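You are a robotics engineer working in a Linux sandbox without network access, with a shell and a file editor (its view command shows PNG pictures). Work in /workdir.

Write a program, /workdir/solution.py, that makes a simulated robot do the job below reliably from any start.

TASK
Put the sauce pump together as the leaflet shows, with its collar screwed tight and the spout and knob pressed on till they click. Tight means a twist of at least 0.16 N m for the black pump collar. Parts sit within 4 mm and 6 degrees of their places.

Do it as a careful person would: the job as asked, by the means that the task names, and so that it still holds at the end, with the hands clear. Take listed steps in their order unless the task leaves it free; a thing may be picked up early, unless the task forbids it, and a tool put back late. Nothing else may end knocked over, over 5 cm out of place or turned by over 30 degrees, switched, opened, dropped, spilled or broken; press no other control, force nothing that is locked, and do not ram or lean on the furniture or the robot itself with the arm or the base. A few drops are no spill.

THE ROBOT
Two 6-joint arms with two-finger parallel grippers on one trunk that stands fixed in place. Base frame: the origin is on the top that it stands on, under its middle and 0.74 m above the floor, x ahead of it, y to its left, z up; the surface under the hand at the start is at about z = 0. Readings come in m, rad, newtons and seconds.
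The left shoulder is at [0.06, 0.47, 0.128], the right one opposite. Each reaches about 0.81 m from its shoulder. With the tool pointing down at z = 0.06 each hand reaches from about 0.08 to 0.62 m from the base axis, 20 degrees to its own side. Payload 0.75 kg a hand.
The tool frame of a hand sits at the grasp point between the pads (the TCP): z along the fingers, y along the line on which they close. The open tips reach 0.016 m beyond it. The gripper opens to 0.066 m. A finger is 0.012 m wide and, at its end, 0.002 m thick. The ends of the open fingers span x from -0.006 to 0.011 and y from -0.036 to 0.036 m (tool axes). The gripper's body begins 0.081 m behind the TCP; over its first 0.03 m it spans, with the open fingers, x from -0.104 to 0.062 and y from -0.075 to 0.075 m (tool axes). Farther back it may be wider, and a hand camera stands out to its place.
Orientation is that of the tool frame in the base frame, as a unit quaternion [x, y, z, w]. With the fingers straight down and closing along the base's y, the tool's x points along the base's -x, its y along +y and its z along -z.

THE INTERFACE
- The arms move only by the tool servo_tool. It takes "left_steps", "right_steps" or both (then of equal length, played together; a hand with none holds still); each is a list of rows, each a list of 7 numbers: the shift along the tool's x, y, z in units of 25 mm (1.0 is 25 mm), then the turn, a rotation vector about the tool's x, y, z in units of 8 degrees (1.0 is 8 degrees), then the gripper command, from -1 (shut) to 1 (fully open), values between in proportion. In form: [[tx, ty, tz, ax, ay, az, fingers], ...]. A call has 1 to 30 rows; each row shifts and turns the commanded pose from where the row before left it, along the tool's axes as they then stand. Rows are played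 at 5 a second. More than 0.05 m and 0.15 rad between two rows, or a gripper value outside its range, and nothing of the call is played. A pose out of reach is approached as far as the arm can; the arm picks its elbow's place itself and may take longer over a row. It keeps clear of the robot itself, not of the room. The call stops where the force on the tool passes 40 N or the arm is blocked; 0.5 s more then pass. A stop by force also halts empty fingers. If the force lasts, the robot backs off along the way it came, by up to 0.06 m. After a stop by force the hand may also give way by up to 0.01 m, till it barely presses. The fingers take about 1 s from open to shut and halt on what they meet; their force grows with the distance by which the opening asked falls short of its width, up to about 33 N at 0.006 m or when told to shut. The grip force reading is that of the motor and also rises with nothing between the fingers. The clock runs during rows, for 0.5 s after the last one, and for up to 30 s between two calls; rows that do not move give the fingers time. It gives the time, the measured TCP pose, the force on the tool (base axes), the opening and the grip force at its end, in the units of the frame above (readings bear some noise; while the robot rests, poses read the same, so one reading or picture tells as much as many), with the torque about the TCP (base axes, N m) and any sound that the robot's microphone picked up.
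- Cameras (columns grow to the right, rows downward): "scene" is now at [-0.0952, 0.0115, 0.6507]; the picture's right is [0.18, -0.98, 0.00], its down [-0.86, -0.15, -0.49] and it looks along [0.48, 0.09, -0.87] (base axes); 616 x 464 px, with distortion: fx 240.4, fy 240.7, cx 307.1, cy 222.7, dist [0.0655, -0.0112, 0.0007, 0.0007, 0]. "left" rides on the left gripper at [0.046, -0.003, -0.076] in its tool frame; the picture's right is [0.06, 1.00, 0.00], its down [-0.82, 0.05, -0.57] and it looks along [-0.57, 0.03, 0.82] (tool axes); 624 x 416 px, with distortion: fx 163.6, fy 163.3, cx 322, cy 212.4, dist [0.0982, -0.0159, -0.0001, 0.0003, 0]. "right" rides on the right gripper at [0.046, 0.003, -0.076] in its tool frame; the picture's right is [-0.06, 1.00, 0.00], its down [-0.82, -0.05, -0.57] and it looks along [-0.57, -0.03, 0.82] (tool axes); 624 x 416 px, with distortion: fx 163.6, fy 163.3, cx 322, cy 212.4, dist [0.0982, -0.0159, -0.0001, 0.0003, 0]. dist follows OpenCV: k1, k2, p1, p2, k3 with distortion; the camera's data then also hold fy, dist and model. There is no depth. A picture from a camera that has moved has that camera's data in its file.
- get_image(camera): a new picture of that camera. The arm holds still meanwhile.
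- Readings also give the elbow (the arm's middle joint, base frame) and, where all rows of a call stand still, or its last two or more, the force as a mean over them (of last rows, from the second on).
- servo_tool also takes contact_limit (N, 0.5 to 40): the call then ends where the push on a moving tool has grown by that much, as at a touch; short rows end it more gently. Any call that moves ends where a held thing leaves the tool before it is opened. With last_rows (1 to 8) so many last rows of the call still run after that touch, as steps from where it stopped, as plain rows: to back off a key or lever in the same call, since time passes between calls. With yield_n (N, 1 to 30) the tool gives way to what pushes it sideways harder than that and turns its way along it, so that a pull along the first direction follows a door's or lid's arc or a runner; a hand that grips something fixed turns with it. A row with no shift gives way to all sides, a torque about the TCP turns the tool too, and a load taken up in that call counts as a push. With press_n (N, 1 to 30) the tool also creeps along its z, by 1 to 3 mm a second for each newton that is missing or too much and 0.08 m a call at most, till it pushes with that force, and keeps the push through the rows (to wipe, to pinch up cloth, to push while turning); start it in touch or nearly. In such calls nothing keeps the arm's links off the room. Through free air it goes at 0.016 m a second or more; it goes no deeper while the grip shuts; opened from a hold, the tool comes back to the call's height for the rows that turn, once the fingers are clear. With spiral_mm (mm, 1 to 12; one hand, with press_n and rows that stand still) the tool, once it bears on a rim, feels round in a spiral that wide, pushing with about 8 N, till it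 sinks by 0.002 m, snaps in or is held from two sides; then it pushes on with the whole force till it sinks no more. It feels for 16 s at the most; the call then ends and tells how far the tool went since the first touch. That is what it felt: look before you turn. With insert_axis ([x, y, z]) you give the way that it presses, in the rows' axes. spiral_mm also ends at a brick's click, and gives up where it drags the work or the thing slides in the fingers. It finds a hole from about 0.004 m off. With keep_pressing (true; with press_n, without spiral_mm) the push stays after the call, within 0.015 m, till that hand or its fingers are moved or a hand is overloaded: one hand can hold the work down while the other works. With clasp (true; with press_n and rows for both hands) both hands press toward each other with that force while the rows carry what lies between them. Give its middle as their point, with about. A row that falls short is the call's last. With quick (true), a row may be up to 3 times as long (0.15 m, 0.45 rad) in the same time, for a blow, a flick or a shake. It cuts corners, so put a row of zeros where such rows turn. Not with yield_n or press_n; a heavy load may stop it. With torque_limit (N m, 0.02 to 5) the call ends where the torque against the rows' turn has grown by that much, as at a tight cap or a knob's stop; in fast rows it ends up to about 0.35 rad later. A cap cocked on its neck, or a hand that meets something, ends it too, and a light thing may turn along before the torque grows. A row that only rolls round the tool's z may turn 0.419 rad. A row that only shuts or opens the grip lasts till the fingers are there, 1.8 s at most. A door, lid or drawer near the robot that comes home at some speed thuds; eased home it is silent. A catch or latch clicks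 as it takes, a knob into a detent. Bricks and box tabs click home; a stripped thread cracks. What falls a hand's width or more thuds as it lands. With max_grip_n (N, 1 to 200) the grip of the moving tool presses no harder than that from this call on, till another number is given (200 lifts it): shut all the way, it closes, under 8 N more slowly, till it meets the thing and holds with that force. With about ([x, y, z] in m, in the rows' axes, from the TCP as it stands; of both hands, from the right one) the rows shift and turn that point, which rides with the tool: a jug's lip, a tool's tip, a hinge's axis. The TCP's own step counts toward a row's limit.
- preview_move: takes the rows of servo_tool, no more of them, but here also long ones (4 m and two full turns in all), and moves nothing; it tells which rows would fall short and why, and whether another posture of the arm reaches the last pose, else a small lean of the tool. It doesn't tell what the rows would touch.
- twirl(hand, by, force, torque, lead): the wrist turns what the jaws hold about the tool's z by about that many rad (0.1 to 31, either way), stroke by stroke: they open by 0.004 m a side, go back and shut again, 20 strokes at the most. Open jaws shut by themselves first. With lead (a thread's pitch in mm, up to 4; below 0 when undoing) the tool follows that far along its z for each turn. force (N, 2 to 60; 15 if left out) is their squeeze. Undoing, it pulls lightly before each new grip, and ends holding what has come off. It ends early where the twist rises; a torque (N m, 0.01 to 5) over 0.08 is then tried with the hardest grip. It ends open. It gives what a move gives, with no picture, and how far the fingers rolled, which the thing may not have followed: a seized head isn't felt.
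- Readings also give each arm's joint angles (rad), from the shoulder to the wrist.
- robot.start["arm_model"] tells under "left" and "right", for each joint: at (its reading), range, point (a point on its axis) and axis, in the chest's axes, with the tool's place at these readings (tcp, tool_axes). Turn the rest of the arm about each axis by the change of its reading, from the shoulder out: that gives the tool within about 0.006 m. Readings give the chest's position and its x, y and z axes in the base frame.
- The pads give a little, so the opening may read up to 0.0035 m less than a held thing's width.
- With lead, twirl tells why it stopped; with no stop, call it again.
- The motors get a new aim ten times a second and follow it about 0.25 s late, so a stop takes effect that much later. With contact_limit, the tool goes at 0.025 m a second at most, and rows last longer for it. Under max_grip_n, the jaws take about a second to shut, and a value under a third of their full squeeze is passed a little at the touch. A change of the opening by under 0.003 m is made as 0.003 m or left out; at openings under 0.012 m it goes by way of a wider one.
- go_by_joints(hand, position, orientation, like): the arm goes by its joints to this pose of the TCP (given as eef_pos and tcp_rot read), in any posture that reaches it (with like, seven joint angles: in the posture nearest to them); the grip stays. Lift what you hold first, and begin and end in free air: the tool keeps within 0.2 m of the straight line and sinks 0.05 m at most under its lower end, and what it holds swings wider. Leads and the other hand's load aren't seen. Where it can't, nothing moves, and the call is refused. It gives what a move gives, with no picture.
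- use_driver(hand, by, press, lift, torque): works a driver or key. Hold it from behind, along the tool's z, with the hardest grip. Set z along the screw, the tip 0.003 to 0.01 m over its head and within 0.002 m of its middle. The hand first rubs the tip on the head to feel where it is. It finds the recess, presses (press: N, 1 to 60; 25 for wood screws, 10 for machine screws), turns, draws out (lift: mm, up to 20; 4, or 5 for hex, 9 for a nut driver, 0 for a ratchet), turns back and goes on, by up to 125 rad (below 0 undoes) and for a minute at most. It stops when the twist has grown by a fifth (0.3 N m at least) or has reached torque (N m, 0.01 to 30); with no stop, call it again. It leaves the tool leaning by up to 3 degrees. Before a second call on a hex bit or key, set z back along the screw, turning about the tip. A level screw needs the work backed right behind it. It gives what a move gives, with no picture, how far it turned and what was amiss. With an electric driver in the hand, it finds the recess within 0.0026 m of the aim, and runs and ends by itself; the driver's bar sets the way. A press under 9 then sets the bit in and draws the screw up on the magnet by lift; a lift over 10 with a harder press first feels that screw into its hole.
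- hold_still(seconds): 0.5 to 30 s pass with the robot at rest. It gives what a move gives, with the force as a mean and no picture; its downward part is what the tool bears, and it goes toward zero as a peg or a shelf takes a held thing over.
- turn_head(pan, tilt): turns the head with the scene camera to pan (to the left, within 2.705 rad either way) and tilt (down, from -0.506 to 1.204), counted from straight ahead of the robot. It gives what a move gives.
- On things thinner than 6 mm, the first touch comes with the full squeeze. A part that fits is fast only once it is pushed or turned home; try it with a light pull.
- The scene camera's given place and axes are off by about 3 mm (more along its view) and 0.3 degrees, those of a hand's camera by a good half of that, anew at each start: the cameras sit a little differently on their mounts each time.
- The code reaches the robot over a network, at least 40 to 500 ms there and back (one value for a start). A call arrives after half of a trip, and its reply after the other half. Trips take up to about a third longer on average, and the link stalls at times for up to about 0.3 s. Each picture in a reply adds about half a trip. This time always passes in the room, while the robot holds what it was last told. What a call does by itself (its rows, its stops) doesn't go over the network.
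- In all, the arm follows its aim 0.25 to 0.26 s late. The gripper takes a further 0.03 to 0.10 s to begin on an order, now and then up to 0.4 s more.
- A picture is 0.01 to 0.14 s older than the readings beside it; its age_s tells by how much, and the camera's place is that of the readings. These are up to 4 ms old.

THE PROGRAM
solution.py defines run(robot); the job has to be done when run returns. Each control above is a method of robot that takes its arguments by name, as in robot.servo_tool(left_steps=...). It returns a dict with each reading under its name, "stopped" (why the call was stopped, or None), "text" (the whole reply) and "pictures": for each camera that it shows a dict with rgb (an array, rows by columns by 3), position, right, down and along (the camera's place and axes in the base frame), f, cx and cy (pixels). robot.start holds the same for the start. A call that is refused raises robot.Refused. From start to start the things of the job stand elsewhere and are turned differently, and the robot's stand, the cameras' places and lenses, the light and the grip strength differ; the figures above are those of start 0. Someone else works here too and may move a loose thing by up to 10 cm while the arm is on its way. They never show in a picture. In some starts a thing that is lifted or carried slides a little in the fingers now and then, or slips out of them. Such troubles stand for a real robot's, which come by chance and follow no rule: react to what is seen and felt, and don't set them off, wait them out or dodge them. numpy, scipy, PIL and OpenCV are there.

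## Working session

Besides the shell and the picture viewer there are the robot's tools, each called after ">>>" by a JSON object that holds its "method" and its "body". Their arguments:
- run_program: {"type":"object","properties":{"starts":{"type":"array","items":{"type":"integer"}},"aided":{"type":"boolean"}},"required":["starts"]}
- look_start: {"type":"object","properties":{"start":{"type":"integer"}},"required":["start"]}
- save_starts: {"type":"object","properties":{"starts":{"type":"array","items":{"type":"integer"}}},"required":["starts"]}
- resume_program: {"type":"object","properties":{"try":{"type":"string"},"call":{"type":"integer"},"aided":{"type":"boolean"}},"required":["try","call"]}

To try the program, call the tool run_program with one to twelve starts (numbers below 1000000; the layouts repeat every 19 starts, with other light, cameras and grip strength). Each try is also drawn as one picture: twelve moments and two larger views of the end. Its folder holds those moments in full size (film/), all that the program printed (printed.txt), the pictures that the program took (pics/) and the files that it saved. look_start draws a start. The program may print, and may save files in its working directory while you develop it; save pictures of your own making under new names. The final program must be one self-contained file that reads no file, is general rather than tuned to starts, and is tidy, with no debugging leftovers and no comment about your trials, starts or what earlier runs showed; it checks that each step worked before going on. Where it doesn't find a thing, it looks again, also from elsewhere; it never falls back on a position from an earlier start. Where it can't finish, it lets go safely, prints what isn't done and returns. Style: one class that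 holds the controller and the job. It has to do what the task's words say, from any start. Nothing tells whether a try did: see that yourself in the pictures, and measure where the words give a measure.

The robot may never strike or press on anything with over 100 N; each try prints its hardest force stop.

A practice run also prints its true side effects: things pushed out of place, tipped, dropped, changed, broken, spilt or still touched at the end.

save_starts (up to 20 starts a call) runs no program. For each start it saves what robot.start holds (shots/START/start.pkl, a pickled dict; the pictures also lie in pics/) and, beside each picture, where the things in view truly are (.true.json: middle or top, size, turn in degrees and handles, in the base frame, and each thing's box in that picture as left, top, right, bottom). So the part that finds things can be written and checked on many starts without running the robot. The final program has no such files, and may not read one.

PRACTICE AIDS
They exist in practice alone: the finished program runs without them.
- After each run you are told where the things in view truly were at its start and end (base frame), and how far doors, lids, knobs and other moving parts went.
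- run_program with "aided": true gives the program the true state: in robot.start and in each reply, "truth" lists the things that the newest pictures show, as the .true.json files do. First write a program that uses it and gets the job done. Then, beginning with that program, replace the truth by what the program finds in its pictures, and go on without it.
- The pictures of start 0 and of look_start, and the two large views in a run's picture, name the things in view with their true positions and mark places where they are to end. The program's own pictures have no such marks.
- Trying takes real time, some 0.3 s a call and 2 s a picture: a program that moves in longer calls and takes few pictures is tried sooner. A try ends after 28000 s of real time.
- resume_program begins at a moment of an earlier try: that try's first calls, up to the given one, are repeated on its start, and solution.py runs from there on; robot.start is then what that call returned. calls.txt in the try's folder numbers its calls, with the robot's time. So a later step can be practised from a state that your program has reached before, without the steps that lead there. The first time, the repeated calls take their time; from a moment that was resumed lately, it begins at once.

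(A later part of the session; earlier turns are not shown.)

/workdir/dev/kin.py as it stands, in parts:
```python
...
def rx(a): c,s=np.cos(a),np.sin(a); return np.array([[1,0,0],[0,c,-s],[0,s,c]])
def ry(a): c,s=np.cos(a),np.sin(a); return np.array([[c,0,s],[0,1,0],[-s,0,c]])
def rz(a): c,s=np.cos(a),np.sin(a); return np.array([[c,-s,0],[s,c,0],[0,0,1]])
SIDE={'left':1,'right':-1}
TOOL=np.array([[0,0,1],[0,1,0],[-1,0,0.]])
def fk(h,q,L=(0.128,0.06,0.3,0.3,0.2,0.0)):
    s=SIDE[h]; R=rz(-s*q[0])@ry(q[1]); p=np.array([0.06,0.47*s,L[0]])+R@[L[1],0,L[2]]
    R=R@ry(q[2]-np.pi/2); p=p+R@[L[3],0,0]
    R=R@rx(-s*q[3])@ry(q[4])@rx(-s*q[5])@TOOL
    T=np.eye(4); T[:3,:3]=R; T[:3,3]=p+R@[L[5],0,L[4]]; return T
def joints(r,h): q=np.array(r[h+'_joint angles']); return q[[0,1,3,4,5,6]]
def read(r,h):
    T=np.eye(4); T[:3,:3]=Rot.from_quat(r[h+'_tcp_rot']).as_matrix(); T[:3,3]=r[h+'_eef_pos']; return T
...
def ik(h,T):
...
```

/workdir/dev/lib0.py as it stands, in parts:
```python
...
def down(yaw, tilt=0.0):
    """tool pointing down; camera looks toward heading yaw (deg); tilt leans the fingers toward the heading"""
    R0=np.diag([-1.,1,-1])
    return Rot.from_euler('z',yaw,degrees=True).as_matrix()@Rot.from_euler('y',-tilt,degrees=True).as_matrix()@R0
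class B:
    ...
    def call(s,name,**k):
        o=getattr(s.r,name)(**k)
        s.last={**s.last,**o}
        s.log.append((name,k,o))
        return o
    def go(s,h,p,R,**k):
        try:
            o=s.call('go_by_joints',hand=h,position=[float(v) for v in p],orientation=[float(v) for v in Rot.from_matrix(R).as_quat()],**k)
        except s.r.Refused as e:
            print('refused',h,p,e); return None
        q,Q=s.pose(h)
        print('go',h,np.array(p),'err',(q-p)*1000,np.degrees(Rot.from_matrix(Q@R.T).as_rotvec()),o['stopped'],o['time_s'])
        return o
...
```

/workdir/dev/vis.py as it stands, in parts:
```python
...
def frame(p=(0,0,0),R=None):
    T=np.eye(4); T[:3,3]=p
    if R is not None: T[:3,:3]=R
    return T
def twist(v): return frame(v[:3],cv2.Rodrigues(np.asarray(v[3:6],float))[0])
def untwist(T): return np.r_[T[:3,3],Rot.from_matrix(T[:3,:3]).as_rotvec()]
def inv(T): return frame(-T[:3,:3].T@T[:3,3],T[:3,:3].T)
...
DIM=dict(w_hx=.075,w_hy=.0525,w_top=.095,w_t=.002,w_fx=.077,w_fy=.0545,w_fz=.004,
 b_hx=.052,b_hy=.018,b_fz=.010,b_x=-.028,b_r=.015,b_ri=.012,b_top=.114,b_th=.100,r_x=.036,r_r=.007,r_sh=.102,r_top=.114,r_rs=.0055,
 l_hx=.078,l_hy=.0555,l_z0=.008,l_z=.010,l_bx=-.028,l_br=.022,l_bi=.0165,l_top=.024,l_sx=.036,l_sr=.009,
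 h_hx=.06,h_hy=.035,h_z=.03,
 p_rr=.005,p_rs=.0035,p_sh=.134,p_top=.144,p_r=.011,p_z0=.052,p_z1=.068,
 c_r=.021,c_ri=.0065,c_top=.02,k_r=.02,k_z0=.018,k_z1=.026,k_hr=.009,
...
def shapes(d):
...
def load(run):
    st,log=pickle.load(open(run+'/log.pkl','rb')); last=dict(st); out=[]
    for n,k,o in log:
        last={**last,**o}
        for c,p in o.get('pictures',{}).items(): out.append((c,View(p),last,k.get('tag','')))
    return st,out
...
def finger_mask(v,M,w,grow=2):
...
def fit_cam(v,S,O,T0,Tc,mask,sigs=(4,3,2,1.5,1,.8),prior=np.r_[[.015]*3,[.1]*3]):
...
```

View /workdir/dev/v.png

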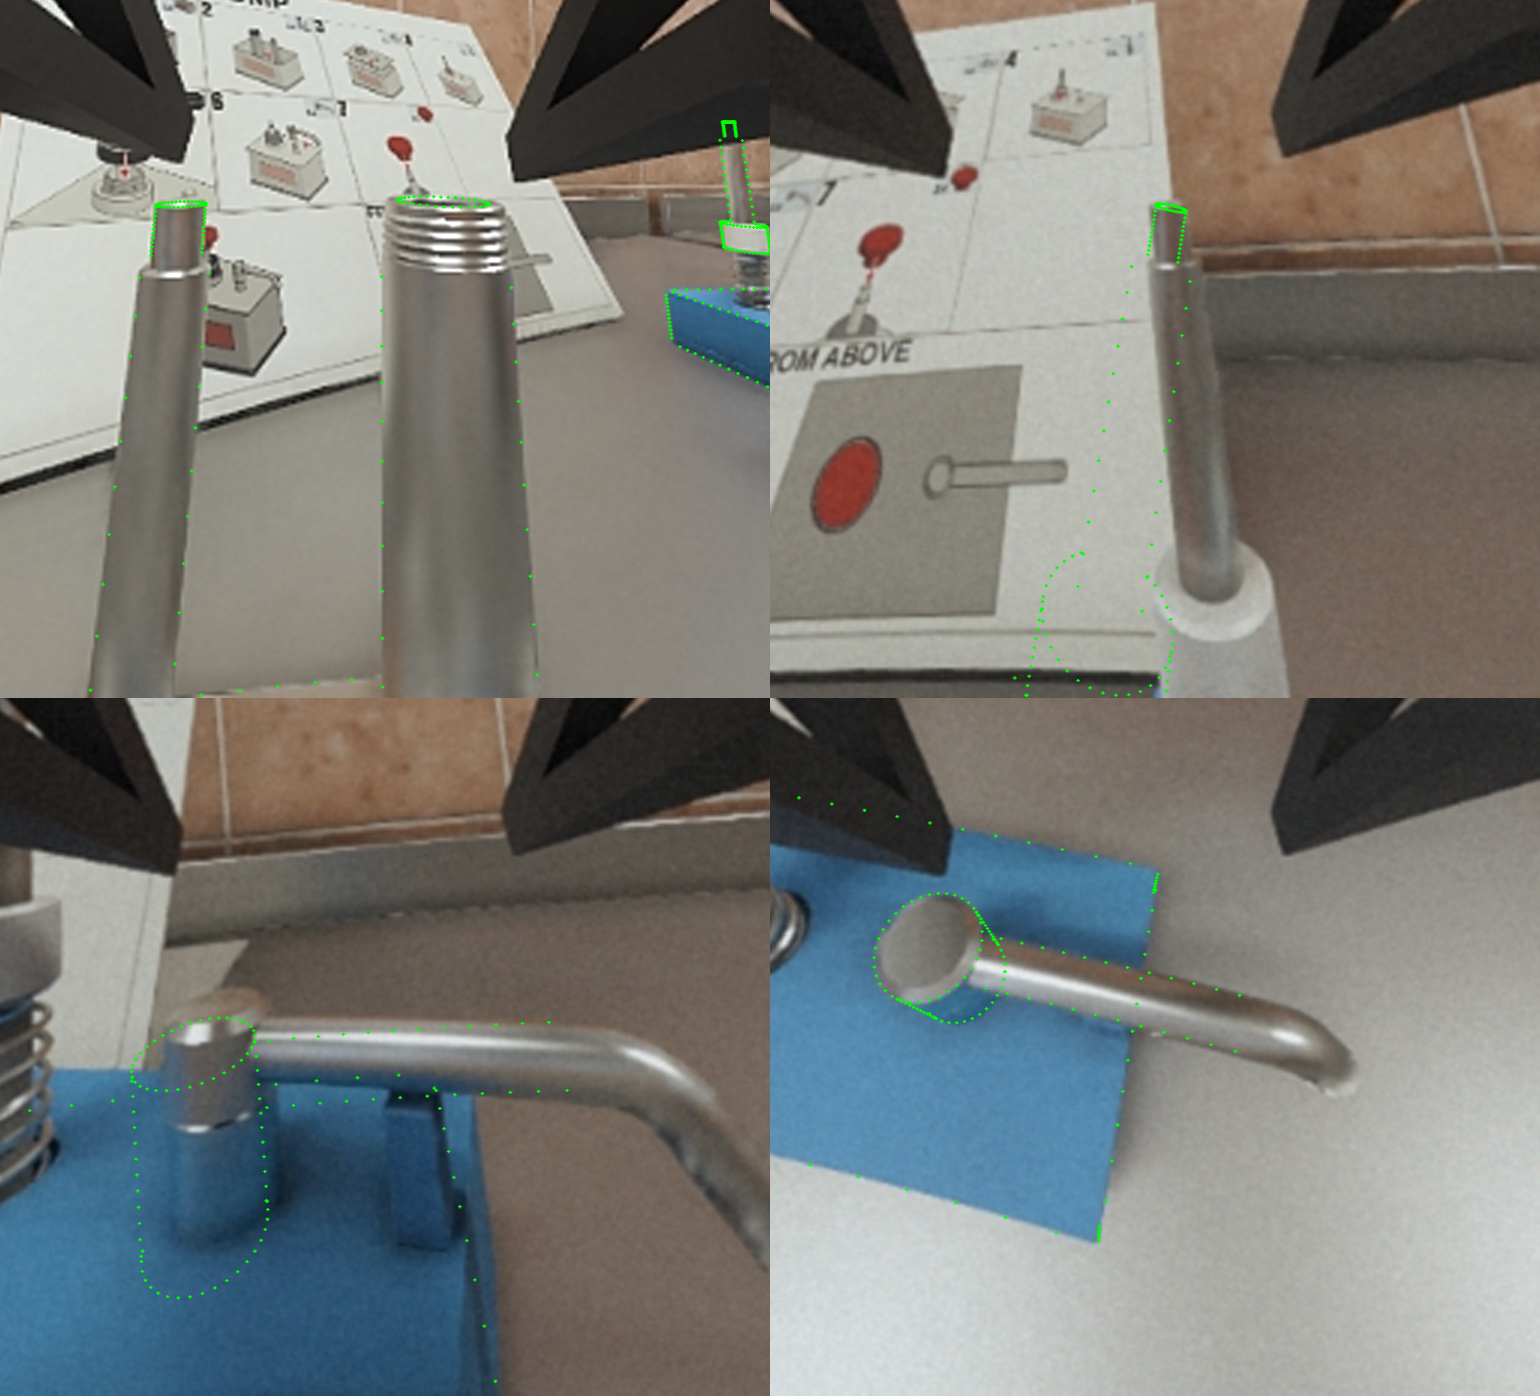

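```bash
cd /workdir; cat >> dev/kin.py <<'E'
def chain(h,q):
    s=SIDE[h]; p0=np.array([0.06,0.47*s,0.128]); R0=rz(-s*q[0]); R1=R0@ry(q[1]); p2=p0+R1@[.06,0,.3]
    R2=R1@ry(q[2]-np.pi/2); p4=p2+R2@[.3,0,0]; R3=R2@rx(-s*q[3]); R4=R3@ry(q[4]); R=R4@rx(-s*q[5])@TOOL
    T=np.eye(4); T[:3,:3]=R; T[:3,3]=p4+R[:,2]*.2
    return T,np.array([p0,p0,p2,p4,p4,p4]),np.array([[0,0,-s],R0[:,1],R0[:,1],-s*R2[:,0],R3[:,1],-s*R4[:,0]])
def gravity(h,q):
    T,P,A=chain(h,q)
    ms=[(1,.8,P[1]+.7*(P[2]-P[1])),(2,.32,P[2]+.35*(P[3]-P[2])),(3,.41,P[2]+.8*(P[3]-P[2])),(4,.12,P[3]+.05*T[:3,2]),(5,.6,P[3]+.115*T[:3,2]-.01*T[:3,0])]
    return np.array([sum(np.cross(c-P[j],[0,0,-9.81*m])@A[j] for k,m,c in ms if k>=j) for j in range(6)])
def jac(h,q):
    T,P,A=chain(h,q); return np.vstack([np.cross(A,T[:3,3]-P).T,A.T])
E
cat > dev/c3.py <<'E'
import sys; sys.path.insert(0,'dev')
from vis import *; from kin import *
np.set_printoptions(precision=2)
for run in sys.argv[1:]:
  F=pickle.load(open(run+'/fit.pkl','rb'))
  for h in SIDE:
    G=[r for r in F if r['c']==h]
    for mode in ('off','off+grav','off+grav+gain','off+grav+dir','off+grav+base'):
        rows=[]; prev=None
        for r in G:
            q=r['q']; Tr=r['Tt']@r['M']; e=untwist(inv(Tr)@r['Tc']); Rc=Tr[:3,:3]
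            T,P,A=chain(h,q); J=np.vstack([Rc.T@np.cross(A,Tr[:3,3]-P).T,Rc.T@A.T])
            B=[np.eye(6)*np.r_[[.002]*3,[.003]*3],J*.03]
            if 'grav' in mode: B.append(J*gravity(h,q)*[0,.005,.01,.03,.03,0])
            if 'gain' in mode: B.append(J*(q-[1,.2,1.4,0,1.4,0])*.02)
            if 'dir' in mode: B.append(J*(np.sign(q-prev) if prev is not None else 0)*.01)
            if 'base' in mode: B.append(np.hstack([np.vstack([Rc.T,np.zeros((3,3))])*.003,np.vstack([Rc.T@np.cross(np.eye(3),Tr[:3,3]-P[0]).T,Rc.T])*.01]))
            prev=q
            C=np.linalg.inv(r['H'])+np.diag(np.r_[[.0005]*3,[.002]*3]**2)
            rows.append((np.hstack(B),e,np.linalg.inv(C),r['M']))
        w=np.ones(len(rows))
        for it in range(15):
            H=np.eye(rows[0][0].shape[1])+sum(a*B.T@W@B for a,(B,e,W,M) in zip(w,rows)); x=np.linalg.solve(H,sum(a*B.T@W@e for a,(B,e,W,M) in zip(w,rows)))
            chi=np.array([(e-B@x)@W@(e-B@x) for B,e,W,M in rows]); w=1/(1+chi/12)
        res=np.array([untwist(M@twist(e-B@x)@inv(M)) for B,e,W,M in rows])
        print(run[-7:],h,mode,'chi',np.median(chi).round(1),'mad',np.median(abs(res[:,:3]),0)*1e3,np.degrees(np.median(abs(res[:,3:]),0)))
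        if mode in('off+grav+dir','off+grav'): print('    mount',x[:3]*2,np.degrees(x[3:6]*.003),'off',np.degrees(x[6:12]*.03),'grav',np.degrees(x[12:18]*[0,.005,.01,.03,.03,0]),np.degrees(x[18:]*.01))
E
python3 dev/c3.py runs/005_start1 runs/005_start16
```

```text
_start1 left off chi 12.0 mad [1.02 0.72 0.74] [0.11 0.14 0.11]
_start1 left off+grav chi 14.1 mad [1.02 0.71 0.67] [0.12 0.15 0.11]
    mount [-0.74  0.01 -1.74] [0.01 0.1  0.05] off [ 0.81 -0.71 -0.13 -0.77 -1.37  1.49] grav [ 0.    0.07  0.13 -0.13 -0.82  0.  ] []
_start1 left off+grav+gain chi 14.1 mad [1.1  0.72 0.57] [0.13 0.14 0.11]
_start1 left off+grav+dir chi 14.0 mad [1.04 0.73 0.61] [0.13 0.14 0.1 ]
    mount [-0.71 -0.23 -1.46] [-0.    0.09  0.05] off [ 0.82 -0.82 -0.16 -0.78 -1.3   1.51] grav [ 0.    0.09  0.12 -0.06 -0.71  0.  ] [ 0.01  0.01  0.05 -0.01  0.01 -0.04]
_start1 left off+grav+base chi 4.0 mad [0.37 0.6  0.39] [0.08 0.07 0.08]
_start1 right off chi 7.6 mad [0.63 0.3  0.73] [0.1  0.12 0.1 ]
_start1 right off+grav chi 6.4 mad [0.59 0.33 0.66] [0.11 0.12 0.07]
    mount [-1.28 -0.19 -1.21] [0.11 0.02 0.01] off [ 0.41  0.16  1.33 -0.19 -0.45 -1.14] grav [ 0.   -0.01 -0.44 -0.34  0.31  0.  ] []
_start1 right off+grav+gain chi 6.4 mad [0.57 0.31 0.72] [0.11 0.14 0.1 ]
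_start1 right off+grav+dir chi 6.5 mad [0.63 0.33 0.65] [0.12 0.14 0.09]
    mount [-1.28 -0.21 -1.  ] [0.1  0.02 0.01] off [ 0.42  0.15  1.33 -0.18 -0.43 -1.13] grav [ 0.   -0.01 -0.44 -0.16  0.36  0.  ] [ 0.04 -0.02 -0.03  0.06 -0.02 -0.  ]
_start1 right off+grav+base chi 6.4 mad [0.69 0.33 0.67] [0.1  0.08 0.08]
start16 left off chi 64.7 mad [1.45 2.25 1.88] [0.38 0.31 0.21]
start16 left off+grav chi 56.2 mad [1.45 2.   1.28] [0.36 0.2  0.21]
    mount [ 1.23 -0.42 -2.71] [-0.05  0.03  0.03] off [-1.44 -1.63  0.32  4.79 -1.47 -1.11] grav [0.   0.08 0.15 0.88 0.35 0.  ] []
start16 left off+grav+gain chi 36.6 mad [1.11 2.04 0.96] [0.36 0.27 0.33]
start16 left off+grav+dir chi 55.8 mad [1.21 1.78 1.24] [0.35 0.2  0.28]
    mount [ 1.31 -0.33 -2.13] [-0.1   0.03  0.02] off [-1.4  -1.68  0.32  4.76 -1.45 -1.09] grav [0.   0.08 0.16 1.07 0.64 0.  ] [ 0.11  0.01 -0.02  0.05 -0.03  0.08]
start16 left off+grav+base chi 36.4 mad [1.45 1.43 0.8 ] [0.35 0.24 0.17]
start16 right off chi 8.2 mad [0.6  0.59 0.55] [0.09 0.15 0.04]
start16 right off+grav chi 7.4 mad [0.59 0.51 0.47] [0.09 0.15 0.05]
    mount [ 1.41  4.9  -0.96] [-0.09  0.1   0.01] off [-0.27  0.38  0.02 -0.41  0.39 -3.55] grav [ 0.   -0.02  0.01 -0.26 -0.19  0.  ] []
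start16 right off+grav+gain chi 6.7 mad [0.61 0.29 0.42] [0.09 0.12 0.04]
start16 right off+grav+dir chi 6.8 mad [0.55 0.47 0.44] [0.1  0.15 0.07]
    mount [ 1.41  4.83 -1.1 ] [-0.07  0.11  0.02] off [-0.26  0.41  0.07 -0.42  0.39 -3.54] grav [ 0.   -0.02 -0.01 -0.32 -0.34  0.  ] [-0.03  0.01  0.   -0.01 -0.03 -0.01]
start16 right off+grav+base chi 4.0 mad [0.52 0.41 0.33] [0.07 0.14 0.04]
```

```bash
cd /workdir; cat > dev/c4.py <<'E'
import sys; sys.path.insert(0,'dev')
from vis import *; from kin import *
np.set_printoptions(precision=2)
DIM.update(json.load(open('dev/dim.json'))); S=shapes(DIM); rng=np.random.default_rng(1)
for run in sys.argv[1:]:
  F=pickle.load(open(run+'/fit.pkl','rb')); st,L=load(run)
  for h in SIDE:
    G=[r for r in F if r['c']==h]
    for rep in range(3):
        rows=[]
        for r in G:
            q=r['q']; Tr=r['Tt']@r['M']; e=untwist(inv(Tr)@r['Tc']); Rc=Tr[:3,:3]
            T,P,A=chain(h,q); J=np.vstack([Rc.T@np.cross(A,Tr[:3,3]-P).T,Rc.T@A.T])
            B=[np.eye(6)*np.r_[[.002]*3,[.003]*3],J*.03,J*gravity(h,q)*[0,.005,.01,.03,.03,0]]
            C=np.linalg.inv(r['H'])+np.diag(np.r_[[.0005]*3,[.002]*3]**2)
            rows.append((np.hstack(B),e,np.linalg.inv(C),r['M']))
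        w=np.ones(len(rows))
        for it in range(25):
            H=np.eye(rows[0][0].shape[1])+sum(a*B.T@W@B for a,(B,e,W,M) in zip(w,rows)); x=np.linalg.solve(H,sum(a*B.T@W@e for a,(B,e,W,M) in zip(w,rows)))
            chi=np.array([(e-B@x)@W@(e-B@x) for B,e,W,M in rows]); w=1/(1+chi/12)
        print(h,np.round(chi))
        for r,(B,e,W,M) in zip(G,rows):
            c,v,l,t=L[r['k']]; mask=finger_mask(v,M,l[c+'_gripper_width'],4); T0=r['Tt']@M@twist(B@x)
            a=fit_cam(v,S,r['O'],T0,T0,mask,(2,1.5,1,.8),np.r_[[.003]*3,[.01]*3]); b=fit_cam(v,S,r['O'],T0,r['Tc'],mask,(.8,),np.r_[[.003]*3,[.01]*3])
            r['Tc']=a[0] if a[1]>b[1]-.1 else b[0]
  pickle.dump(F,open(run+'/fit.pkl','wb'))
E
python3 dev/c4.py runs/005_start1 > dev/a.txt & python3 dev/c4.py runs/005_start16; wait; cat dev/a.txt
python3 dev/c2.py "(1,1,.8,.7,.7)" runs/005_start1 runs/005_start16; python3 dev/c3.py runs/005_start1 runs/005_start16 | grep -v "dir"
```

```text
left [   67.     3.     8.    12.  4663.     1.     9.   474.    61.    13.  3716. 12018.   333.  5799.    25.   407.    15.  2455.  5016.     7.    19.    51.    10.  5133.]
left [26. 18. 11.  6. 16. 12.  8. 41. 26. 22. 10. 19. 19.  8. 21. 35. 26.  6. 12.  8. 19. 30. 22.  7.]
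left [24. 19. 10.  5. 14. 12.  7. 39. 29. 22. 10. 20. 68.  9. 22. 36. 25.  7. 12.  8. 18. 32. 23.  6.]
right [ 6.  5. 20.  2.  0. 14. 11.  9. 30. 10. 11. 10.  3.  9. 16.  2.  1. 51.  1.  6.  3.  5. 10.  3.]
right [ 5.  6. 17.  2.  0. 13. 12.  7.  3.  8.  8.  9.  3.  9. 10.  2.  1. 10.  2.  6.  4.  3.  7.  1.]
right [ 5.  6. 17.  2.  0. 13. 11.  7.  2.  8.  7.  9.  3.  9. 10.  2.  1. 10.  2.  5.  4.  3.  7.  1.]
left [  5.  13.  73.   2.  23.   3.  10.  24.   3. 106.   2.   3.   5.   3.  94.  18.  15.  19.  82.   2.  31.   2.  45.  31.]
left [ 6. 11. 61.  2. 23.  2. 11. 19.  2.  6.  3.  3.  4.  3.  1. 17. 14. 17. 36.  2. 15.  2. 37. 21.]
left [ 6. 11. 62.  2. 24.  2. 11. 19.  2.  6.  3.  3. 10.  3.  1. 17. 14. 16. 41.  2. 14.  2. 37. 21.]
right [13. 15.  3.  2.  5.  4. 22. 13.  2. 19.  4.  5.  1.  8.  9. 20.  9.  1. 15. 37.  3.  9.  4.  1.]
right [ 7. 18.  1.  3.  3.  2. 25.  8.  1. 20.  2.  3.  1. 14.  6. 25.  8.  1. 11. 25.  4.  7.  6.  1.]
right [ 7. 19.  1.  3.  3.  2. 25.  8.  1. 20.  2.  3.  1. 15.  6. 26.  9.  1. 11. 25.  5.  7.  7.  1.]
w_hx=72.57 w_hy=49.98 w_top=95.00 w_t=2.00 w_fx=73.99 w_fy=51.23 w_fz=4.00 b_hx=52.00 b_hy=18.00 b_fz=11.55 b_x=-30.80 b_r=14.78 b_ri=10.80 b_top=114.00 b_th=100.00 r_x=31.33 r_r=7.17 r_sh=101.99 r_top=112.88 r_rs=5.27 l_hx=78.00 l_hy=55.50 l_z0=8.00 l_z=10.59 l_bx=-31.18 l_br=21.49 l_bi=15.40 l_top=23.98 l_sx=30.96 l_sr=8.37 h_hx=60.00 h_hy=35.00 h_z=33.23 p_rr=5.68 p_rs=3.14 p_sh=134.00 p_top=144.00 p_r=11.36 p_z0=61.53 p_z1=76.83 c_r=20.18 c_ri=6.50 c_top=19.24 k_r=19.06 k_z0=15.18 k_z1=26.18 k_hr=10.47 s_r=9.45 s_z0=34.58 s_z1=61.68 s_tr=3.03 s_tz=58.31 s_len=60.00
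b_barrel:0.80 b_foot:0.79 b_mouth:0.85 b_sole:0.78 c_hi:0.86 c_lo:0.87 c_side:0.87 h_post:0.82 h_sole:0.87 h_top:0.84 k_hi:0.82 k_hub:0.86 k_lo:0.84 k_side:0.85 l_base:0.77 l_edge:0.77 l_hole:0.88 l_in:0.86 l_out:0.66 p_hi:0.79 p_lo:0.88 p_pis:0.87 p_rod:0.79 p_stub:0.80 p_top:0.77 r_riser:0.79 r_stub:0.75 r_top:0.81 s_hub:0.76 s_lo:0.81 s_top:0.75 s_tube:0.80 w_foot:0.88 w_post:0.73 w_rim:0.88
_start1 left off chi 12.6 mad [0.73 0.66 0.8 ] [0.17 0.17 0.1 ]
_start1 left off+grav chi 12.8 mad [0.69 0.68 0.82] [0.18 0.16 0.1 ]
    mount [-0.67 -0.09 -1.63] [0.01 0.09 0.05] off [ 0.79 -0.71 -0.25 -0.74 -1.44  1.47] grav [ 0.    0.06  0.19 -0.11 -0.85  0.  ] []
_start1 left off+grav+gain chi 13.9 mad [0.64 0.68 0.65] [0.19 0.15 0.09]
    mount [-0.69 -0.31 -1.4 ] [0.   0.09 0.05] off [ 0.8  -0.68 -0.3  -0.75 -1.39  1.48] grav [ 0.    0.06  0.19 -0.07 -0.74  0.  ] [-0.    0.06  0.08 -0.01  0.03 -0.03]
_start1 left off+grav+base chi 3.2 mad [0.37 0.55 0.58] [0.08 0.08 0.07]
_start1 right off chi 8.3 mad [0.4  0.26 0.56] [0.07 0.15 0.07]
_start1 right off+grav chi 7.1 mad [0.5  0.22 0.51] [0.07 0.14 0.06]
    mount [-1.04 -0.67 -1.17] [0.04 0.02 0.  ] off [ 0.33  0.18  1.71 -0.1  -0.39 -1.25] grav [ 0.   -0.01 -0.56 -0.27  0.49  0.  ] []
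_start1 right off+grav+gain chi 5.8 mad [0.44 0.28 0.54] [0.07 0.14 0.08]
    mount [-1.01 -0.68 -1.  ] [0.04 0.02 0.  ] off [ 0.33  0.17  1.77 -0.09 -0.36 -1.24] grav [ 0.   -0.01 -0.59 -0.12  0.55  0.  ] [ 0.02 -0.03 -0.04  0.04 -0.02 -0.02]
_start1 right off+grav+base chi 5.4 mad [0.6  0.4  0.43] [0.08 0.15 0.06]
start16 left off chi 22.6 mad [0.74 1.16 1.01] [0.27 0.23 0.1 ]
start16 left off+grav chi 19.5 mad [0.84 1.21 0.88] [0.27 0.15 0.11]
    mount [ 2.02 -0.09 -1.82] [-0.15  0.04  0.03] off [-1.36 -1.62  1.17  4.89 -1.44 -1.09] grav [ 0.    0.06 -0.01  0.84 -0.17  0.  ] []
start16 left off+grav+gain chi 15.4 mad [0.68 0.97 0.8 ] [0.26 0.17 0.16]
    mount [ 1.88 -0.35 -1.87] [-0.15  0.08  0.06] off [-1.37 -1.58  1.13  4.9  -1.4  -1.11] grav [ 0.    0.06 -0.02  0.89 -0.16  0.  ] [ 0.09  0.   -0.02  0.03 -0.04  0.01]
start16 left off+grav+base chi 6.1 mad [0.41 0.67 0.53] [0.16 0.19 0.1 ]
start16 right off chi 5.6 mad [0.48 0.68 0.46] [0.12 0.1  0.03]
start16 right off+grav chi 5.6 mad [0.45 0.63 0.51] [0.14 0.1  0.05]
    mount [ 1.21  4.67 -0.95] [-0.1   0.14  0.04] off [-0.32  0.47  0.12 -0.37  0.48 -3.58] grav [ 0.   -0.03 -0.06 -0.23 -0.11  0.  ] []
start16 right off+grav+gain chi 5.2 mad [0.52 0.43 0.42] [0.12 0.09 0.05]
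    mount [ 1.21  4.67 -1.13] [-0.08  0.15  0.05] off [-0.31  0.51  0.19 -0.38  0.46 -3.58] grav [ 0.   -0.03 -0.07 -0.3  -0.24  0.  ] [-0.03  0.   -0.01 -0.01 -0.03 -0.01]
start16 right off+grav+base chi 2.8 mad [0.39 0.31 0.31] [0.07 0.11 0.03]
```

```bash
cd /workdir; cat > dev/c5.py <<'E'
import sys; sys.path.insert(0,'dev')
from vis import *; from kin import *
np.set_printoptions(precision=2)
for run in sys.argv[1:]:
  F=pickle.load(open(run+'/fit.pkl','rb'))
  for h in SIDE:
    G=[r for r in F if r['c']==h]
    for mode in ('','baseT','baseR','baseT baseR','len','axes','len axes','baseT baseR len axes','sin','baseT baseR grav'):
        rows=[]
        for r in G:
            q=r['q']; Tr=r['Tt']@r['M']; e=untwist(inv(Tr)@r['Tc']); Rc=Tr[:3,:3]
            T,P,A=chain(h,q)
            rot=lambda p,a: np.r_[Rc.T@np.cross(a,Tr[:3,3]-p),Rc.T@a]
            sh=lambda a: np.r_[Rc.T@a,0,0,0]
            J=np.array([rot(p,a) for p,a in zip(P,A)]).T
            B=[np.eye(6)*np.r_[[.002]*3,[.003]*3],J*.03]
            if 'baseT' in mode: B.append(np.array([sh(a) for a in np.eye(3)]).T*.003)
            if 'baseR' in mode: B.append(np.array([rot(P[0],a) for a in np.eye(3)[:2]]).T*.01)
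            if 'len' in mode: B.append(np.array([sh((P[2]-P[1])/.3),sh((P[3]-P[2])/.3),sh(T[:3,2]),sh(A[1])]).T*.002)
            if 'axes' in mode: B.append(np.array([rot(P[j+1],np.cross(A[j],A[j+1]) if j!=1 else (P[2]-P[1])/.3) for j in range(5)]).T*.01)
            if 'sin' in mode: B+= [J*np.sin(q)*.01,J*np.cos(q)*.01]
            if 'grav' in mode: B.append(J*gravity(h,q)*[0,.005,.01,.03,.03,0])
            C=np.linalg.inv(r['H'])+np.diag(np.r_[[.0003]*3,[.001]*3]**2)
            rows.append((np.hstack(B),e,np.linalg.inv(C),r['M']))
        w=np.ones(len(rows))
        for it in range(15):
            H=np.eye(rows[0][0].shape[1])+sum(a*B.T@W@B for a,(B,e,W,M) in zip(w,rows)); x=np.linalg.solve(H,sum(a*B.T@W@e for a,(B,e,W,M) in zip(w,rows)))
            chi=np.array([(e-B@x)@W@(e-B@x) for B,e,W,M in rows]); w=1/(1+chi/12)
        print(run[-7:],h,mode,'chi',np.median(chi).round(1),np.mean(chi).round(1),x[12:] if len(x)<21 else '')
E
python3 dev/c5.py runs/005_start1 runs/005_start16
```

```text
_start1 left  chi 23.9 37.0 []
_start1 left baseT chi 10.6 20.8 [-1.71  0.02  0.24]
_start1 left baseR chi 20.4 34.7 [0.88 0.25]
_start1 left baseT baseR chi 6.3 17.0 [-1.81 -0.14  0.45  1.4   0.4 ]
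_start1 left len chi 23.6 34.4 [ 0.54 -0.6  -0.17 -1.15]
_start1 left axes chi 20.0 35.0 [-0.29 -0.61  0.88  0.53  0.46]
_start1 left len axes chi 21.1 33.1 
_start1 left baseT baseR len axes chi 5.6 16.0 
_start1 left sin chi 26.0 32.3 
_start1 left baseT baseR grav chi 5.3 16.4 
_start1 right  chi 12.4 22.3 []
_start1 right baseT chi 11.8 17.7 [-0.38 -0.21  1.19]
_start1 right baseR chi 11.6 21.3 [0.12 0.33]
_start1 right baseT baseR chi 7.5 14.3 [-0.95 -0.18  1.52 -0.09  0.73]
_start1 right len chi 12.0 21.4 [ 0.17 -0.22 -0.18  0.58]
_start1 right axes chi 9.1 17.7 [ 1.05  0.39 -0.72 -0.69 -0.05]
_start1 right len axes chi 10.0 17.4 
_start1 right baseT baseR len axes chi 7.0 11.3 
_start1 right sin chi 10.5 19.1 
_start1 right baseT baseR grav chi 8.8 12.1 
start16 left  chi 46.0 49.9 []
start16 left baseT chi 18.4 31.7 [-1.47  1.34  0.45]
start16 left baseR chi 41.0 48.8 [0.73 0.97]
start16 left baseT baseR chi 11.8 30.0 [-1.67  1.23  0.7   0.29  0.78]
start16 left len chi 28.2 40.2 [-0.72 -1.61 -1.03  1.63]
start16 left axes chi 37.3 44.3 [-1.93 -0.5   0.95  0.8   1.  ]
start16 left len axes chi 21.0 37.4 
start16 left baseT baseR len axes chi 8.9 30.0 
start16 left sin chi 27.6 39.2 
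start16 left baseT baseR grav chi 11.0 29.1 
start16 right  chi 11.7 16.5 []
start16 right baseT chi 5.4 11.4 [1.11 0.14 0.21]
start16 right baseR chi 10.9 15.0 [-0.44  0.47]
start16 right baseT baseR chi 5.1 10.2 [ 1.01  0.21  0.35 -0.38  0.44]
start16 right len chi 10.0 15.0 [ 0.2   0.53 -0.67 -0.66]
start16 right axes chi 10.3 16.1 [-0.19 -0.07 -0.35 -0.28 -0.09]
start16 right len axes chi 10.2 14.6 
start16 right baseT baseR len axes chi 4.4 9.8 
start16 right sin chi 8.4 13.5 
start16 right baseT baseR grav chi 4.3 10.0 
```

```bash
cd /workdir; cat > dev/s1.py <<'E'
import sys; sys.path.insert(0,'dev')
from vis import *; from kin import *
np.set_printoptions(precision=2)
for run in sys.argv[1:]:
  st,log=pickle.load(open(run+'/log.pkl','rb'))
  for h in SIDE:
    rows=[]
    for i,(n,k,o) in enumerate(log):
        if n=='go_by_joints' and k['hand']==h and i+1<len(log) and log[i+1][0]=='hold_still':
            o2=log[i+1][2]; q=joints(o2,h); T=frame(k['position'],Rot.from_quat(k['orientation']).as_matrix())
            qc=min(ik(h,T),key=lambda a:abs(a-q).sum())
            tau=jac(h,q).T@np.r_[o2[h+'_contact_force'],o2[h+'_torque']]
            rows.append(np.r_[qc-q,tau,gravity(h,q),q-joints(o,h)])
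    R=np.array(rows)
    print(run,h)
    for j in range(6):
        A=np.c_[R[:,6+j],R[:,12+j]]; x=np.linalg.lstsq(A,R[:,j],rcond=None)[0]
        print('  j',j,'dq mrad mean/std',np.round([R[:,j].mean()*1e3,R[:,j].std()*1e3],1),'tau',np.round([R[:,6+j].min(),R[:,6+j].max()],2),'g',np.round([R[:,12+j].min(),R[:,12+j].max()],2),'kp',np.round(-1/x[0]),'mrad/Nm g',np.round(x[1]*1e3,2),'res',np.round((R[:,j]-A@x).std()*1e3,2),'creep',np.round(R[:,18+j].std()*1e3,2))
E
python3 dev/s1.py runs/005_start1 runs/005_start16
```

```text
runs/005_start1 left
  j 0 dq mrad mean/std [-0.4  2.2] tau [-0.94  1.15] g [0. 0.] kp 1025.0 mrad/Nm g 0.0 res 2.14 creep 0.58
  j 1 dq mrad mean/std [-17.5  12. ] tau [-0.47  1.21] g [5.11 7.96] kp -50.0 mrad/Nm g -3.73 res 9.51 creep 1.62
  j 2 dq mrad mean/std [-7.7  7.8] tau [-3.18  2.92] g [3.25 3.74] kp 347.0 mrad/Nm g -1.94 res 3.5 creep 2.89
  j 3 dq mrad mean/std [0.9 5.3] tau [-0.47  0.39] g [-0.52  0.49] kp 2479.0 mrad/Nm g -18.17 res 2.61 creep 1.94
  j 4 dq mrad mean/std [-0.6  4.1] tau [-2.49  2.27] g [-0.11  0.35] kp -1027.0 mrad/Nm g -6.77 res 3.42 creep 1.66
  j 5 dq mrad mean/std [0.8 5.2] tau [-0.05  0.05] g [-0.  0.] kp 14.0 mrad/Nm g -3667.72 res 3.15 creep 1.21
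runs/005_start1 right
  j 0 dq mrad mean/std [-0.2  2.8] tau [-1.04  0.64] g [0. 0.] kp -606.0 mrad/Nm g 0.0 res 2.73 creep 0.55
  j 1 dq mrad mean/std [-15.1  10.2] tau [-0.43  2.01] g [3.31 8.54] kp -218.0 mrad/Nm g -2.99 res 11.22 creep 1.59
  j 2 dq mrad mean/std [-8.4  7.5] tau [-3.17  3.3 ] g [3.28 3.89] kp 342.0 mrad/Nm g -1.62 res 3.78 creep 2.83
  j 3 dq mrad mean/std [1.  5.4] tau [-0.35  0.35] g [-0.53  0.22] kp 9735.0 mrad/Nm g -20.87 res 2.49 creep 2.36
  j 4 dq mrad mean/std [-0.6  5.8] tau [-2.29  2.62] g [-0.09  0.49] kp -983.0 mrad/Nm g -20.59 res 3.86 creep 2.03
  j 5 dq mrad mean/std [0.4 5.2] tau [-0.07  0.05] g [-0.  0.] kp -289.0 mrad/Nm g -2350.69 res 4.41 creep 1.96
runs/005_start16 left
  j 0 dq mrad mean/std [-0.1  2.2] tau [-1.29  1.7 ] g [0. 0.] kp 31951.0 mrad/Nm g 0.0 res 2.21 creep 0.73
  j 1 dq mrad mean/std [-18.9  11.1] tau [-0.29  1.69] g [2.98 7.92] kp -56.0 mrad/Nm g -4.16 res 7.34 creep 1.84
  j 2 dq mrad mean/std [-5.7  7. ] tau [-3.13  3.6 ] g [3.3 3.8] kp 428.0 mrad/Nm g -1.56 res 3.33 creep 3.75
  j 3 dq mrad mean/std [0.9 5.4] tau [-0.43  0.25] g [-0.39  0.45] kp 492.0 mrad/Nm g -19.54 res 2.57 creep 1.75
  j 4 dq mrad mean/std [-1.9  4.8] tau [-2.89  2.85] g [-0.08  0.38] kp -1397.0 mrad/Nm g -14.93 res 3.96 creep 2.95
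  j 5 dq mrad mean/std [0.1 3.7] tau [-0.03  0.06] g [-0.  0.] kp -31.0 mrad/Nm g -1144.35 res 3.28 creep 1.98
runs/005_start16 right
  j 0 dq mrad mean/std [0.8 3. ] tau [-0.51  0.91] g [0. 0.] kp 498.0 mrad/Nm g 0.0 res 2.83 creep 0.0
  j 1 dq mrad mean/std [-16.2   9.9] tau [-0.8   1.66] g [2.16 8.01] kp -75.0 mrad/Nm g -3.69 res 8.53 creep 1.82
  j 2 dq mrad mean/std [-5.8  6.5] tau [-3.04  3.17] g [3.22 3.77] kp 383.0 mrad/Nm g -1.47 res 2.55 creep 2.25
  j 3 dq mrad mean/std [-1.6  5.8] tau [-0.37  0.27] g [-0.48  0.48] kp 361.0 mrad/Nm g -21.52 res 3.33 creep 1.26
  j 4 dq mrad mean/std [-1.3  3.3] tau [-2.44  2.68] g [-0.04  0.45] kp -1050.0 mrad/Nm g -8.46 res 2.31 creep 1.46
  j 5 dq mrad mean/std [1.7 5.5] tau [-0.06  0.08] g [-0.  0.] kp 131.0 mrad/Nm g -2876.14 res 5.17 creep 2.1
```

```bash
cd /workdir; cat > dev/e4.py <<'E'
def run(robot):
    b=B(robot); out=[]
    for h in SIDE: b.go(h,[0.26,0.5*SIDE[h],0.33],down(0))
    def rows(h,qa,qb,n):
        Ts=[fk(h,qa+(qb-qa)*k/n) for k in range(n+1)]; R=[]
        for A,C in zip(Ts,Ts[1:]):
            D=np.linalg.inv(A)@C; R.append([*map(float,D[:3,3]/.025),*map(float,Rot.from_matrix(D[:3,:3]).as_rotvec(degrees=True)/8),1.])
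        return R
    def rec(h,qa,d,tag):
        q=min(ik(h,read(b.last,h)),key=lambda a:abs(a-qa).sum()); out.append((h,tag,qa,d,q,b.last[h+'_contact_force'],b.last['time_s']))
    for h in SIDE:
        for q in ([.5,-.3,2.0,.0,1.2,0],[.6,.1,1.5,.5,1.0,1],[.7,.4,1.0,-.6,1.4,-1],[.7,.65,.6,0.1,1.2,0.5],[0.3,-.7,2.2,0.9,1.3,0.5]):
            q=np.array(q); T=fk(h,q); b.go(h,T[:3,3],T[:3,:3],like=[float(v) for v in np.insert(q,2,0)])
            for d in (np.array([1,1,-1,1,1,1]),np.array([-1,-1,1,-1,-1,-1])):
                b.call('servo_tool',**{h+'_steps':rows(h,q,q-.05*d,3)})
                b.call('servo_tool',**{h+'_steps':rows(h,q-.05*d,q,5)}); rec(h,q,d,0)
                b.call('hold_still',seconds=.5); rec(h,q,d,1)
                b.call('hold_still',seconds=3); rec(h,q,d,2)
        b.go(h,[0.26,0.5*SIDE[h],0.33],down(0))
    pickle.dump(out,open('servo.pkl','wb'))
E
cat dev/lib0.py dev/kin.py dev/e4.py | sed "s/^        print('go',h.*$//" > solution.py
```

```text
(no output)
```

>>> {"method": "run_program", "body": {"starts": [4,25]}}

```text
start 4: the program ran to its end; ended at 201 s after 94 calls; force stops 0; side effects: none; picture: runs/006_start4/film.png
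truly, at the start (base frame, m): steel sauce well middle [0.158, -0.041, 0.048], turned 77.0 degrees; pump body middle [0.293, 0.139, 0.057], turned 66.0 degrees; pump lid middle [0.142, 0.186, 0.012], turned 110.0 degrees; pump plunger middle [0.361, -0.214, 0.078], turned -106.0 degrees; black pump collar middle [0.139, -0.315, 0.01], turned -157.0 degrees; pump spout middle [0.338, -0.298, 0.05], turned -106.0 degrees; red pump knob middle [0.292, -0.115, 0.014], turned -113.0 degrees; pump parts holder middle [0.353, -0.243, 0.026], turned -106.0 degrees; leaflet middle [0.534, 0.006, 0.133], turned -89.0 degrees
truly, at the end (base frame, m): steel sauce well middle [0.158, -0.041, 0.048], turned 77.0 degrees; pump body middle [0.293, 0.139, 0.057], turned 66.0 degrees; pump lid middle [0.142, 0.186, 0.012], turned 110.0 degrees; pump plunger middle [0.361, -0.214, 0.078], turned -106.0 degrees; black pump collar middle [0.139, -0.315, 0.01], turned -157.0 degrees; pump spout middle [0.338, -0.298, 0.05], turned -106.0 degrees; red pump knob middle [0.292, -0.115, 0.014], turned -113.0 degrees; pump parts holder middle [0.353, -0.243, 0.026], turned -106.0 degrees

start 25: the program ran to its end; ended at 180 s after 94 calls; force stops 0; side effects: none; picture: runs/006_start25/film.png
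truly, at the start (base frame, m): steel sauce well middle [0.338, 0.099, 0.048], turned 171.0 degrees; pump body middle [0.147, 0.246, 0.057], turned -114.0 degrees; pump lid middle [0.175, -0.125, 0.012], turned -102.0 degrees; pump plunger middle [0.388, -0.046, 0.078], turned -85.0 degrees; black pump collar middle [0.334, -0.218, 0.01], turned -145.0 degrees; pump spout middle [0.395, -0.133, 0.05], turned -85.0 degrees; red pump knob middle [0.297, -0.022, 0.014], turned 169.0 degrees; pump parts holder middle [0.39, -0.076, 0.026], turned -85.0 degrees; leaflet middle [0.584, -0.01, 0.133], turned -80.0 degrees
truly, at the end (base frame, m): steel sauce well middle [0.338, 0.099, 0.048], turned 171.0 degrees; pump body middle [0.147, 0.246, 0.057], turned -114.0 degrees; pump lid middle [0.175, -0.125, 0.012], turned -102.0 degrees; pump plunger middle [0.388, -0.046, 0.078], turned -85.0 degrees; black pump collar middle [0.334, -0.218, 0.01], turned -145.0 degrees; pump spout middle [0.395, -0.133, 0.05], turned -85.0 degrees; red pump knob middle [0.297, -0.022, 0.014], turned 169.0 degrees
```

```bash
cd /workdir; cat > dev/s2.py <<'E'
import sys; sys.path.insert(0,'dev')
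from vis import *; from kin import *
np.set_printoptions(precision=1)
for run in sys.argv[1:]:
  D=pickle.load(open(run+'/servo.pkl','rb'))
  for h in SIDE:
    for tag in (0,1,2):
        R=[r for r in D if r[0]==h and r[1]==tag]
        dq=np.array([r[2]-r[4] for r in R])*1e3; d=np.array([r[3] for r in R]); g=np.array([gravity(h,r[2]) for r in R])
        X=[];res=[]
        for j in range(6):
            A=np.c_[d[:,j],-g[:,j]*(0<j<5)]; x=np.linalg.lstsq(A,dq[:,j],rcond=None)[0]; X.append(x); res.append((dq[:,j]-A@x).std())
        X=np.array(X); print(run[-7:],h,tag,'band',X[:,0],'sag/Nm',np.round(X[:,1],2),'res',np.array(res))
E
python3 dev/s2.py runs/006_start4 runs/006_start25
```

```text
_start4 left 0 band [ 0.4 12.5  9.9  4.6  4.5  1.3] sag/Nm [ 0.   2.9  2.1 14.1 10.8  0. ] res [1.4 5.1 3.8 1.4 3.5 1.9]
_start4 left 1 band [ 0.6 11.7  8.6  3.6  3.8  1.4] sag/Nm [ 0.   2.8  2.3 14.   8.1  0. ] res [1.  4.6 3.  1.5 3.1 1.7]
_start4 left 2 band [ 0.2 10.7  7.3  3.6  3.9  1.3] sag/Nm [ 0.   2.7  2.2 13.1  7.   0. ] res [1.  5.1 4.  2.  3.7 0.9]
_start4 right 0 band [2.3 9.5 5.2 2.9 2.1 3. ] sag/Nm [ 0.   2.9  2.3 14.2  6.6  0. ] res [2.1 3.  3.5 2.1 3.  3.3]
_start4 right 1 band [2.4 9.  4.4 1.8 1.4 3.2] sag/Nm [ 0.   2.9  2.  13.4  9.3  0. ] res [1.9 3.3 4.2 1.7 2.8 2.4]
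_start4 right 2 band [ 1.6  7.4  1.7  1.9 -0.2  2.2] sag/Nm [ 0.   2.7  2.3 13.5  4.9  0. ] res [1.5 2.5 5.3 1.4 3.6 2.8]
start25 left 0 band [ 1.  11.2  6.7  3.1  4.4  3.1] sag/Nm [0.  2.7 2.8 4.  1.  0. ] res [1.5 5.4 2.4 1.3 1.9 2.6]
start25 left 1 band [ 0.8 10.   4.9  2.6  3.3  2.8] sag/Nm [ 0.   2.7  2.8  4.3 -0.1  0. ] res [1.4 5.4 3.3 1.7 2.3 2.4]
start25 left 2 band [0.5 9.2 3.2 1.9 2.9 3.2] sag/Nm [0.  2.6 2.6 3.9 2.  0. ] res [2.3 4.6 2.6 2.4 2.2 3.2]
start25 right 0 band [ 1.3 12.1  9.4  3.6  5.6  2.4] sag/Nm [ 0.   2.8  2.4 11.5  5.7  0. ] res [1.4 5.3 3.6 2.  2.3 3.1]
start25 right 1 band [ 0.8 11.2  8.   3.6  5.2  2.1] sag/Nm [ 0.   2.7  2.4 12.2  4.8  0. ] res [1.9 5.5 3.8 1.1 2.8 3.1]
start25 right 2 band [0.7 9.8 6.  2.9 4.5 2.5] sag/Nm [ 0.   2.6  2.6 11.1  0.9  0. ] res [2.2 5.1 4.6 1.5 3.2 3.3]
```

```bash
cd /workdir; python3 - <<'E'
import sys; sys.path.insert(0,'dev')
from vis import *; from kin import *
np.set_printoptions(precision=1)
for run,h in (('runs/006_start4','left'),('runs/006_start25','right')):
  D=pickle.load(open(run+'/servo.pkl','rb'))
  R=[r for r in D if r[0]==h]
  for i in range(0,len(R),3):
    r=R[i]; P=[fk(h,a[4])[:3,3] for a in R[i:i+3]]
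    print(r[3][0],gravity(h,r[2])[1:5],(r[2]-r[4])*1e3,'creep mm',(P[1]-P[0])*1e3,(P[2]-P[1])*1e3,R[i+1][5])
E
```

```text
1 [ 3.   3.6 -0.   0.2] [ -1.6  -1.1 -16.3   8.6   1.2  -1.7] creep mm [ 0.2 -0.2  0.3] [ 0.5 -0.2  0.7] [-4.5, 2.1, -3.6]
-1 [ 3.   3.6 -0.   0.2] [ -1.3 -19.4   0.4  -2.2  -4.8  -0.6] creep mm [-0.1  0.3 -0.2] [-0.2  0.3 -0.3] [6.0, -2.9, 2.9]
1 [ 5.6  3.8 -0.2  0.4] [  2.1  -6.7 -10.9   6.7  -7.1   0.3] creep mm [-0.  -0.2  0.2] [ 0.2 -0.4  0.3] [-2.8, 3.4, -2.3]
-1 [ 5.6  3.8 -0.2  0.4] [ -2.7 -30.    0.1  -0.2  -5.8  -3.2] creep mm [-0.1  0.2  0. ] [-0.2  0.3  0.3] [6.8, -5.0, 0.7]
1 [7.  3.6 0.4 0.2] [  0.6  -2.5 -20.3  -0.4   2.2   4.7] creep mm [ 0.1 -0.2 -0.2] [ 0.1 -0.3  0.2] [-7.4, 7.7, -4.1]
-1 [7.  3.6 0.4 0.2] [ -0.1 -35.3   3.5  -9.6  -8.6  -3.3] creep mm [ 0.  -0.   0.3] [-0.2  0.3  0.5] [10.0, -9.5, 4.4]
1 [ 8.3  3.7 -0.   0.5] [  0.7  -3.3 -23.8   6.1   4.5  -2. ] creep mm [ 0.1 -0.1  0.2] [ 0.1 -0.3  0.2] [-12.6, 9.5, -5.8]
-1 [ 8.3  3.7 -0.   0.5] [  0.3 -41.9   7.4  -2.6 -12.7  -1.3] creep mm [-0.1  0.2 -0.1] [-0.2  0.2  0.7] [15.5, -13.1, 6.0]
1 [ 0.8  3.7 -0.5  0.2] [  0.3   1.5 -17.   12.8   4.9   0.2] creep mm [ 0.1 -0.1  0.3] [-0.  -0.6  1. ] [-4.1, 0.5, -3.6]
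-1 [ 0.8  3.7 -0.5  0.2] [  2.  -10.6  -0.8   2.2  -7.3  -3.2] creep mm [ 0.   0.2 -0.5] [-0.3  0.1 -0.4] [3.4, -0.1, 1.5]
1 [ 3.   3.6 -0.   0.2] [  4.   -4.6 -14.6   5.4   3.6   2.8] creep mm [-0.1  0.1  0.2] [0.4 0.3 0.5] [-3.6, -2.9, -2.1]
-1 [ 3.   3.6 -0.   0.2] [  1.  -18.1  -1.3  -7.1  -5.2   1.1] creep mm [-0.3 -0.3 -0.3] [-0.1 -0.2 -0.3] [5.2, 2.9, 2.4]
1 [ 5.6  3.8 -0.2  0.4] [  1.3  -4.2 -16.3   5.3   1.   -1.9] creep mm [ 0.2  0.2 -0.1] [0.2 0.3 0.5] [-6.0, -4.6, -2.8]
-1 [ 5.6  3.8 -0.2  0.4] [ -2.8 -24.4  -4.    2.6  -7.8  -7.2] creep mm [-0.  -0.2  0. ] [-0.2 -0.5  0.2] [7.9, 5.8, 2.0]
1 [7.  3.6 0.4 0.2] [  0.3  -7.2 -13.8   1.4   0.9   5.3] creep mm [0.1 0.1 0.1] [0.1 0.3 0.1] [-7.9, -7.0, -3.9]
-1 [7.  3.6 0.4 0.2] [ -1.2 -36.6   3.   -9.1  -8.2  -0.5] creep mm [ 0.  -0.1  0.1] [-0.2 -0.5  0.6] [9.5, 9.4, 3.3]
1 [ 8.3  3.7 -0.   0.5] [  2.4  -0.6 -25.4   4.1   7.8   4.3] creep mm [ 0.   0.1 -0.1] [-0.   0.2 -0.5] [-3.8, -3.0, 0.3]
-1 [ 8.3  3.7 -0.   0.5] [ -1.8 -41.4   3.3  -2.5 -10.4  -3.1] creep mm [-0.  -0.1  0.2] [-0.4 -0.1  1.3] [15.3, 12.0, 5.6]
1 [ 0.8  3.7 -0.5  0.2] [  0.5   6.4 -20.7   7.6   5.1  -2.3] creep mm [0.3 0.7 0.8] [0.2 0.4 0.7] [-3.5, -0.8, -3.6]
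-1 [ 0.8  3.7 -0.5  0.2] [  0.4 -10.8   2.4   3.8  -6.2  -5.8] creep mm [-0.1 -0.2 -0.2] [-0.2 -0.1 -0.3] [1.7, 1.5, 1.7]
```

```bash
cd /workdir; ls runs/004_start4/film; python3 -c "
import cv2; print(cv2.imread('runs/004_start4/film.png').shape)"
```

```text
00_0s.png
01_6s.png
02_13s.png
03_13s.png
04_20s.png
05_25s.png
06_31s.png
07_37s.png
08_44s.png
09_44s.png
10_49s.png
11_53s.png
(1000, 1280, 3)
```

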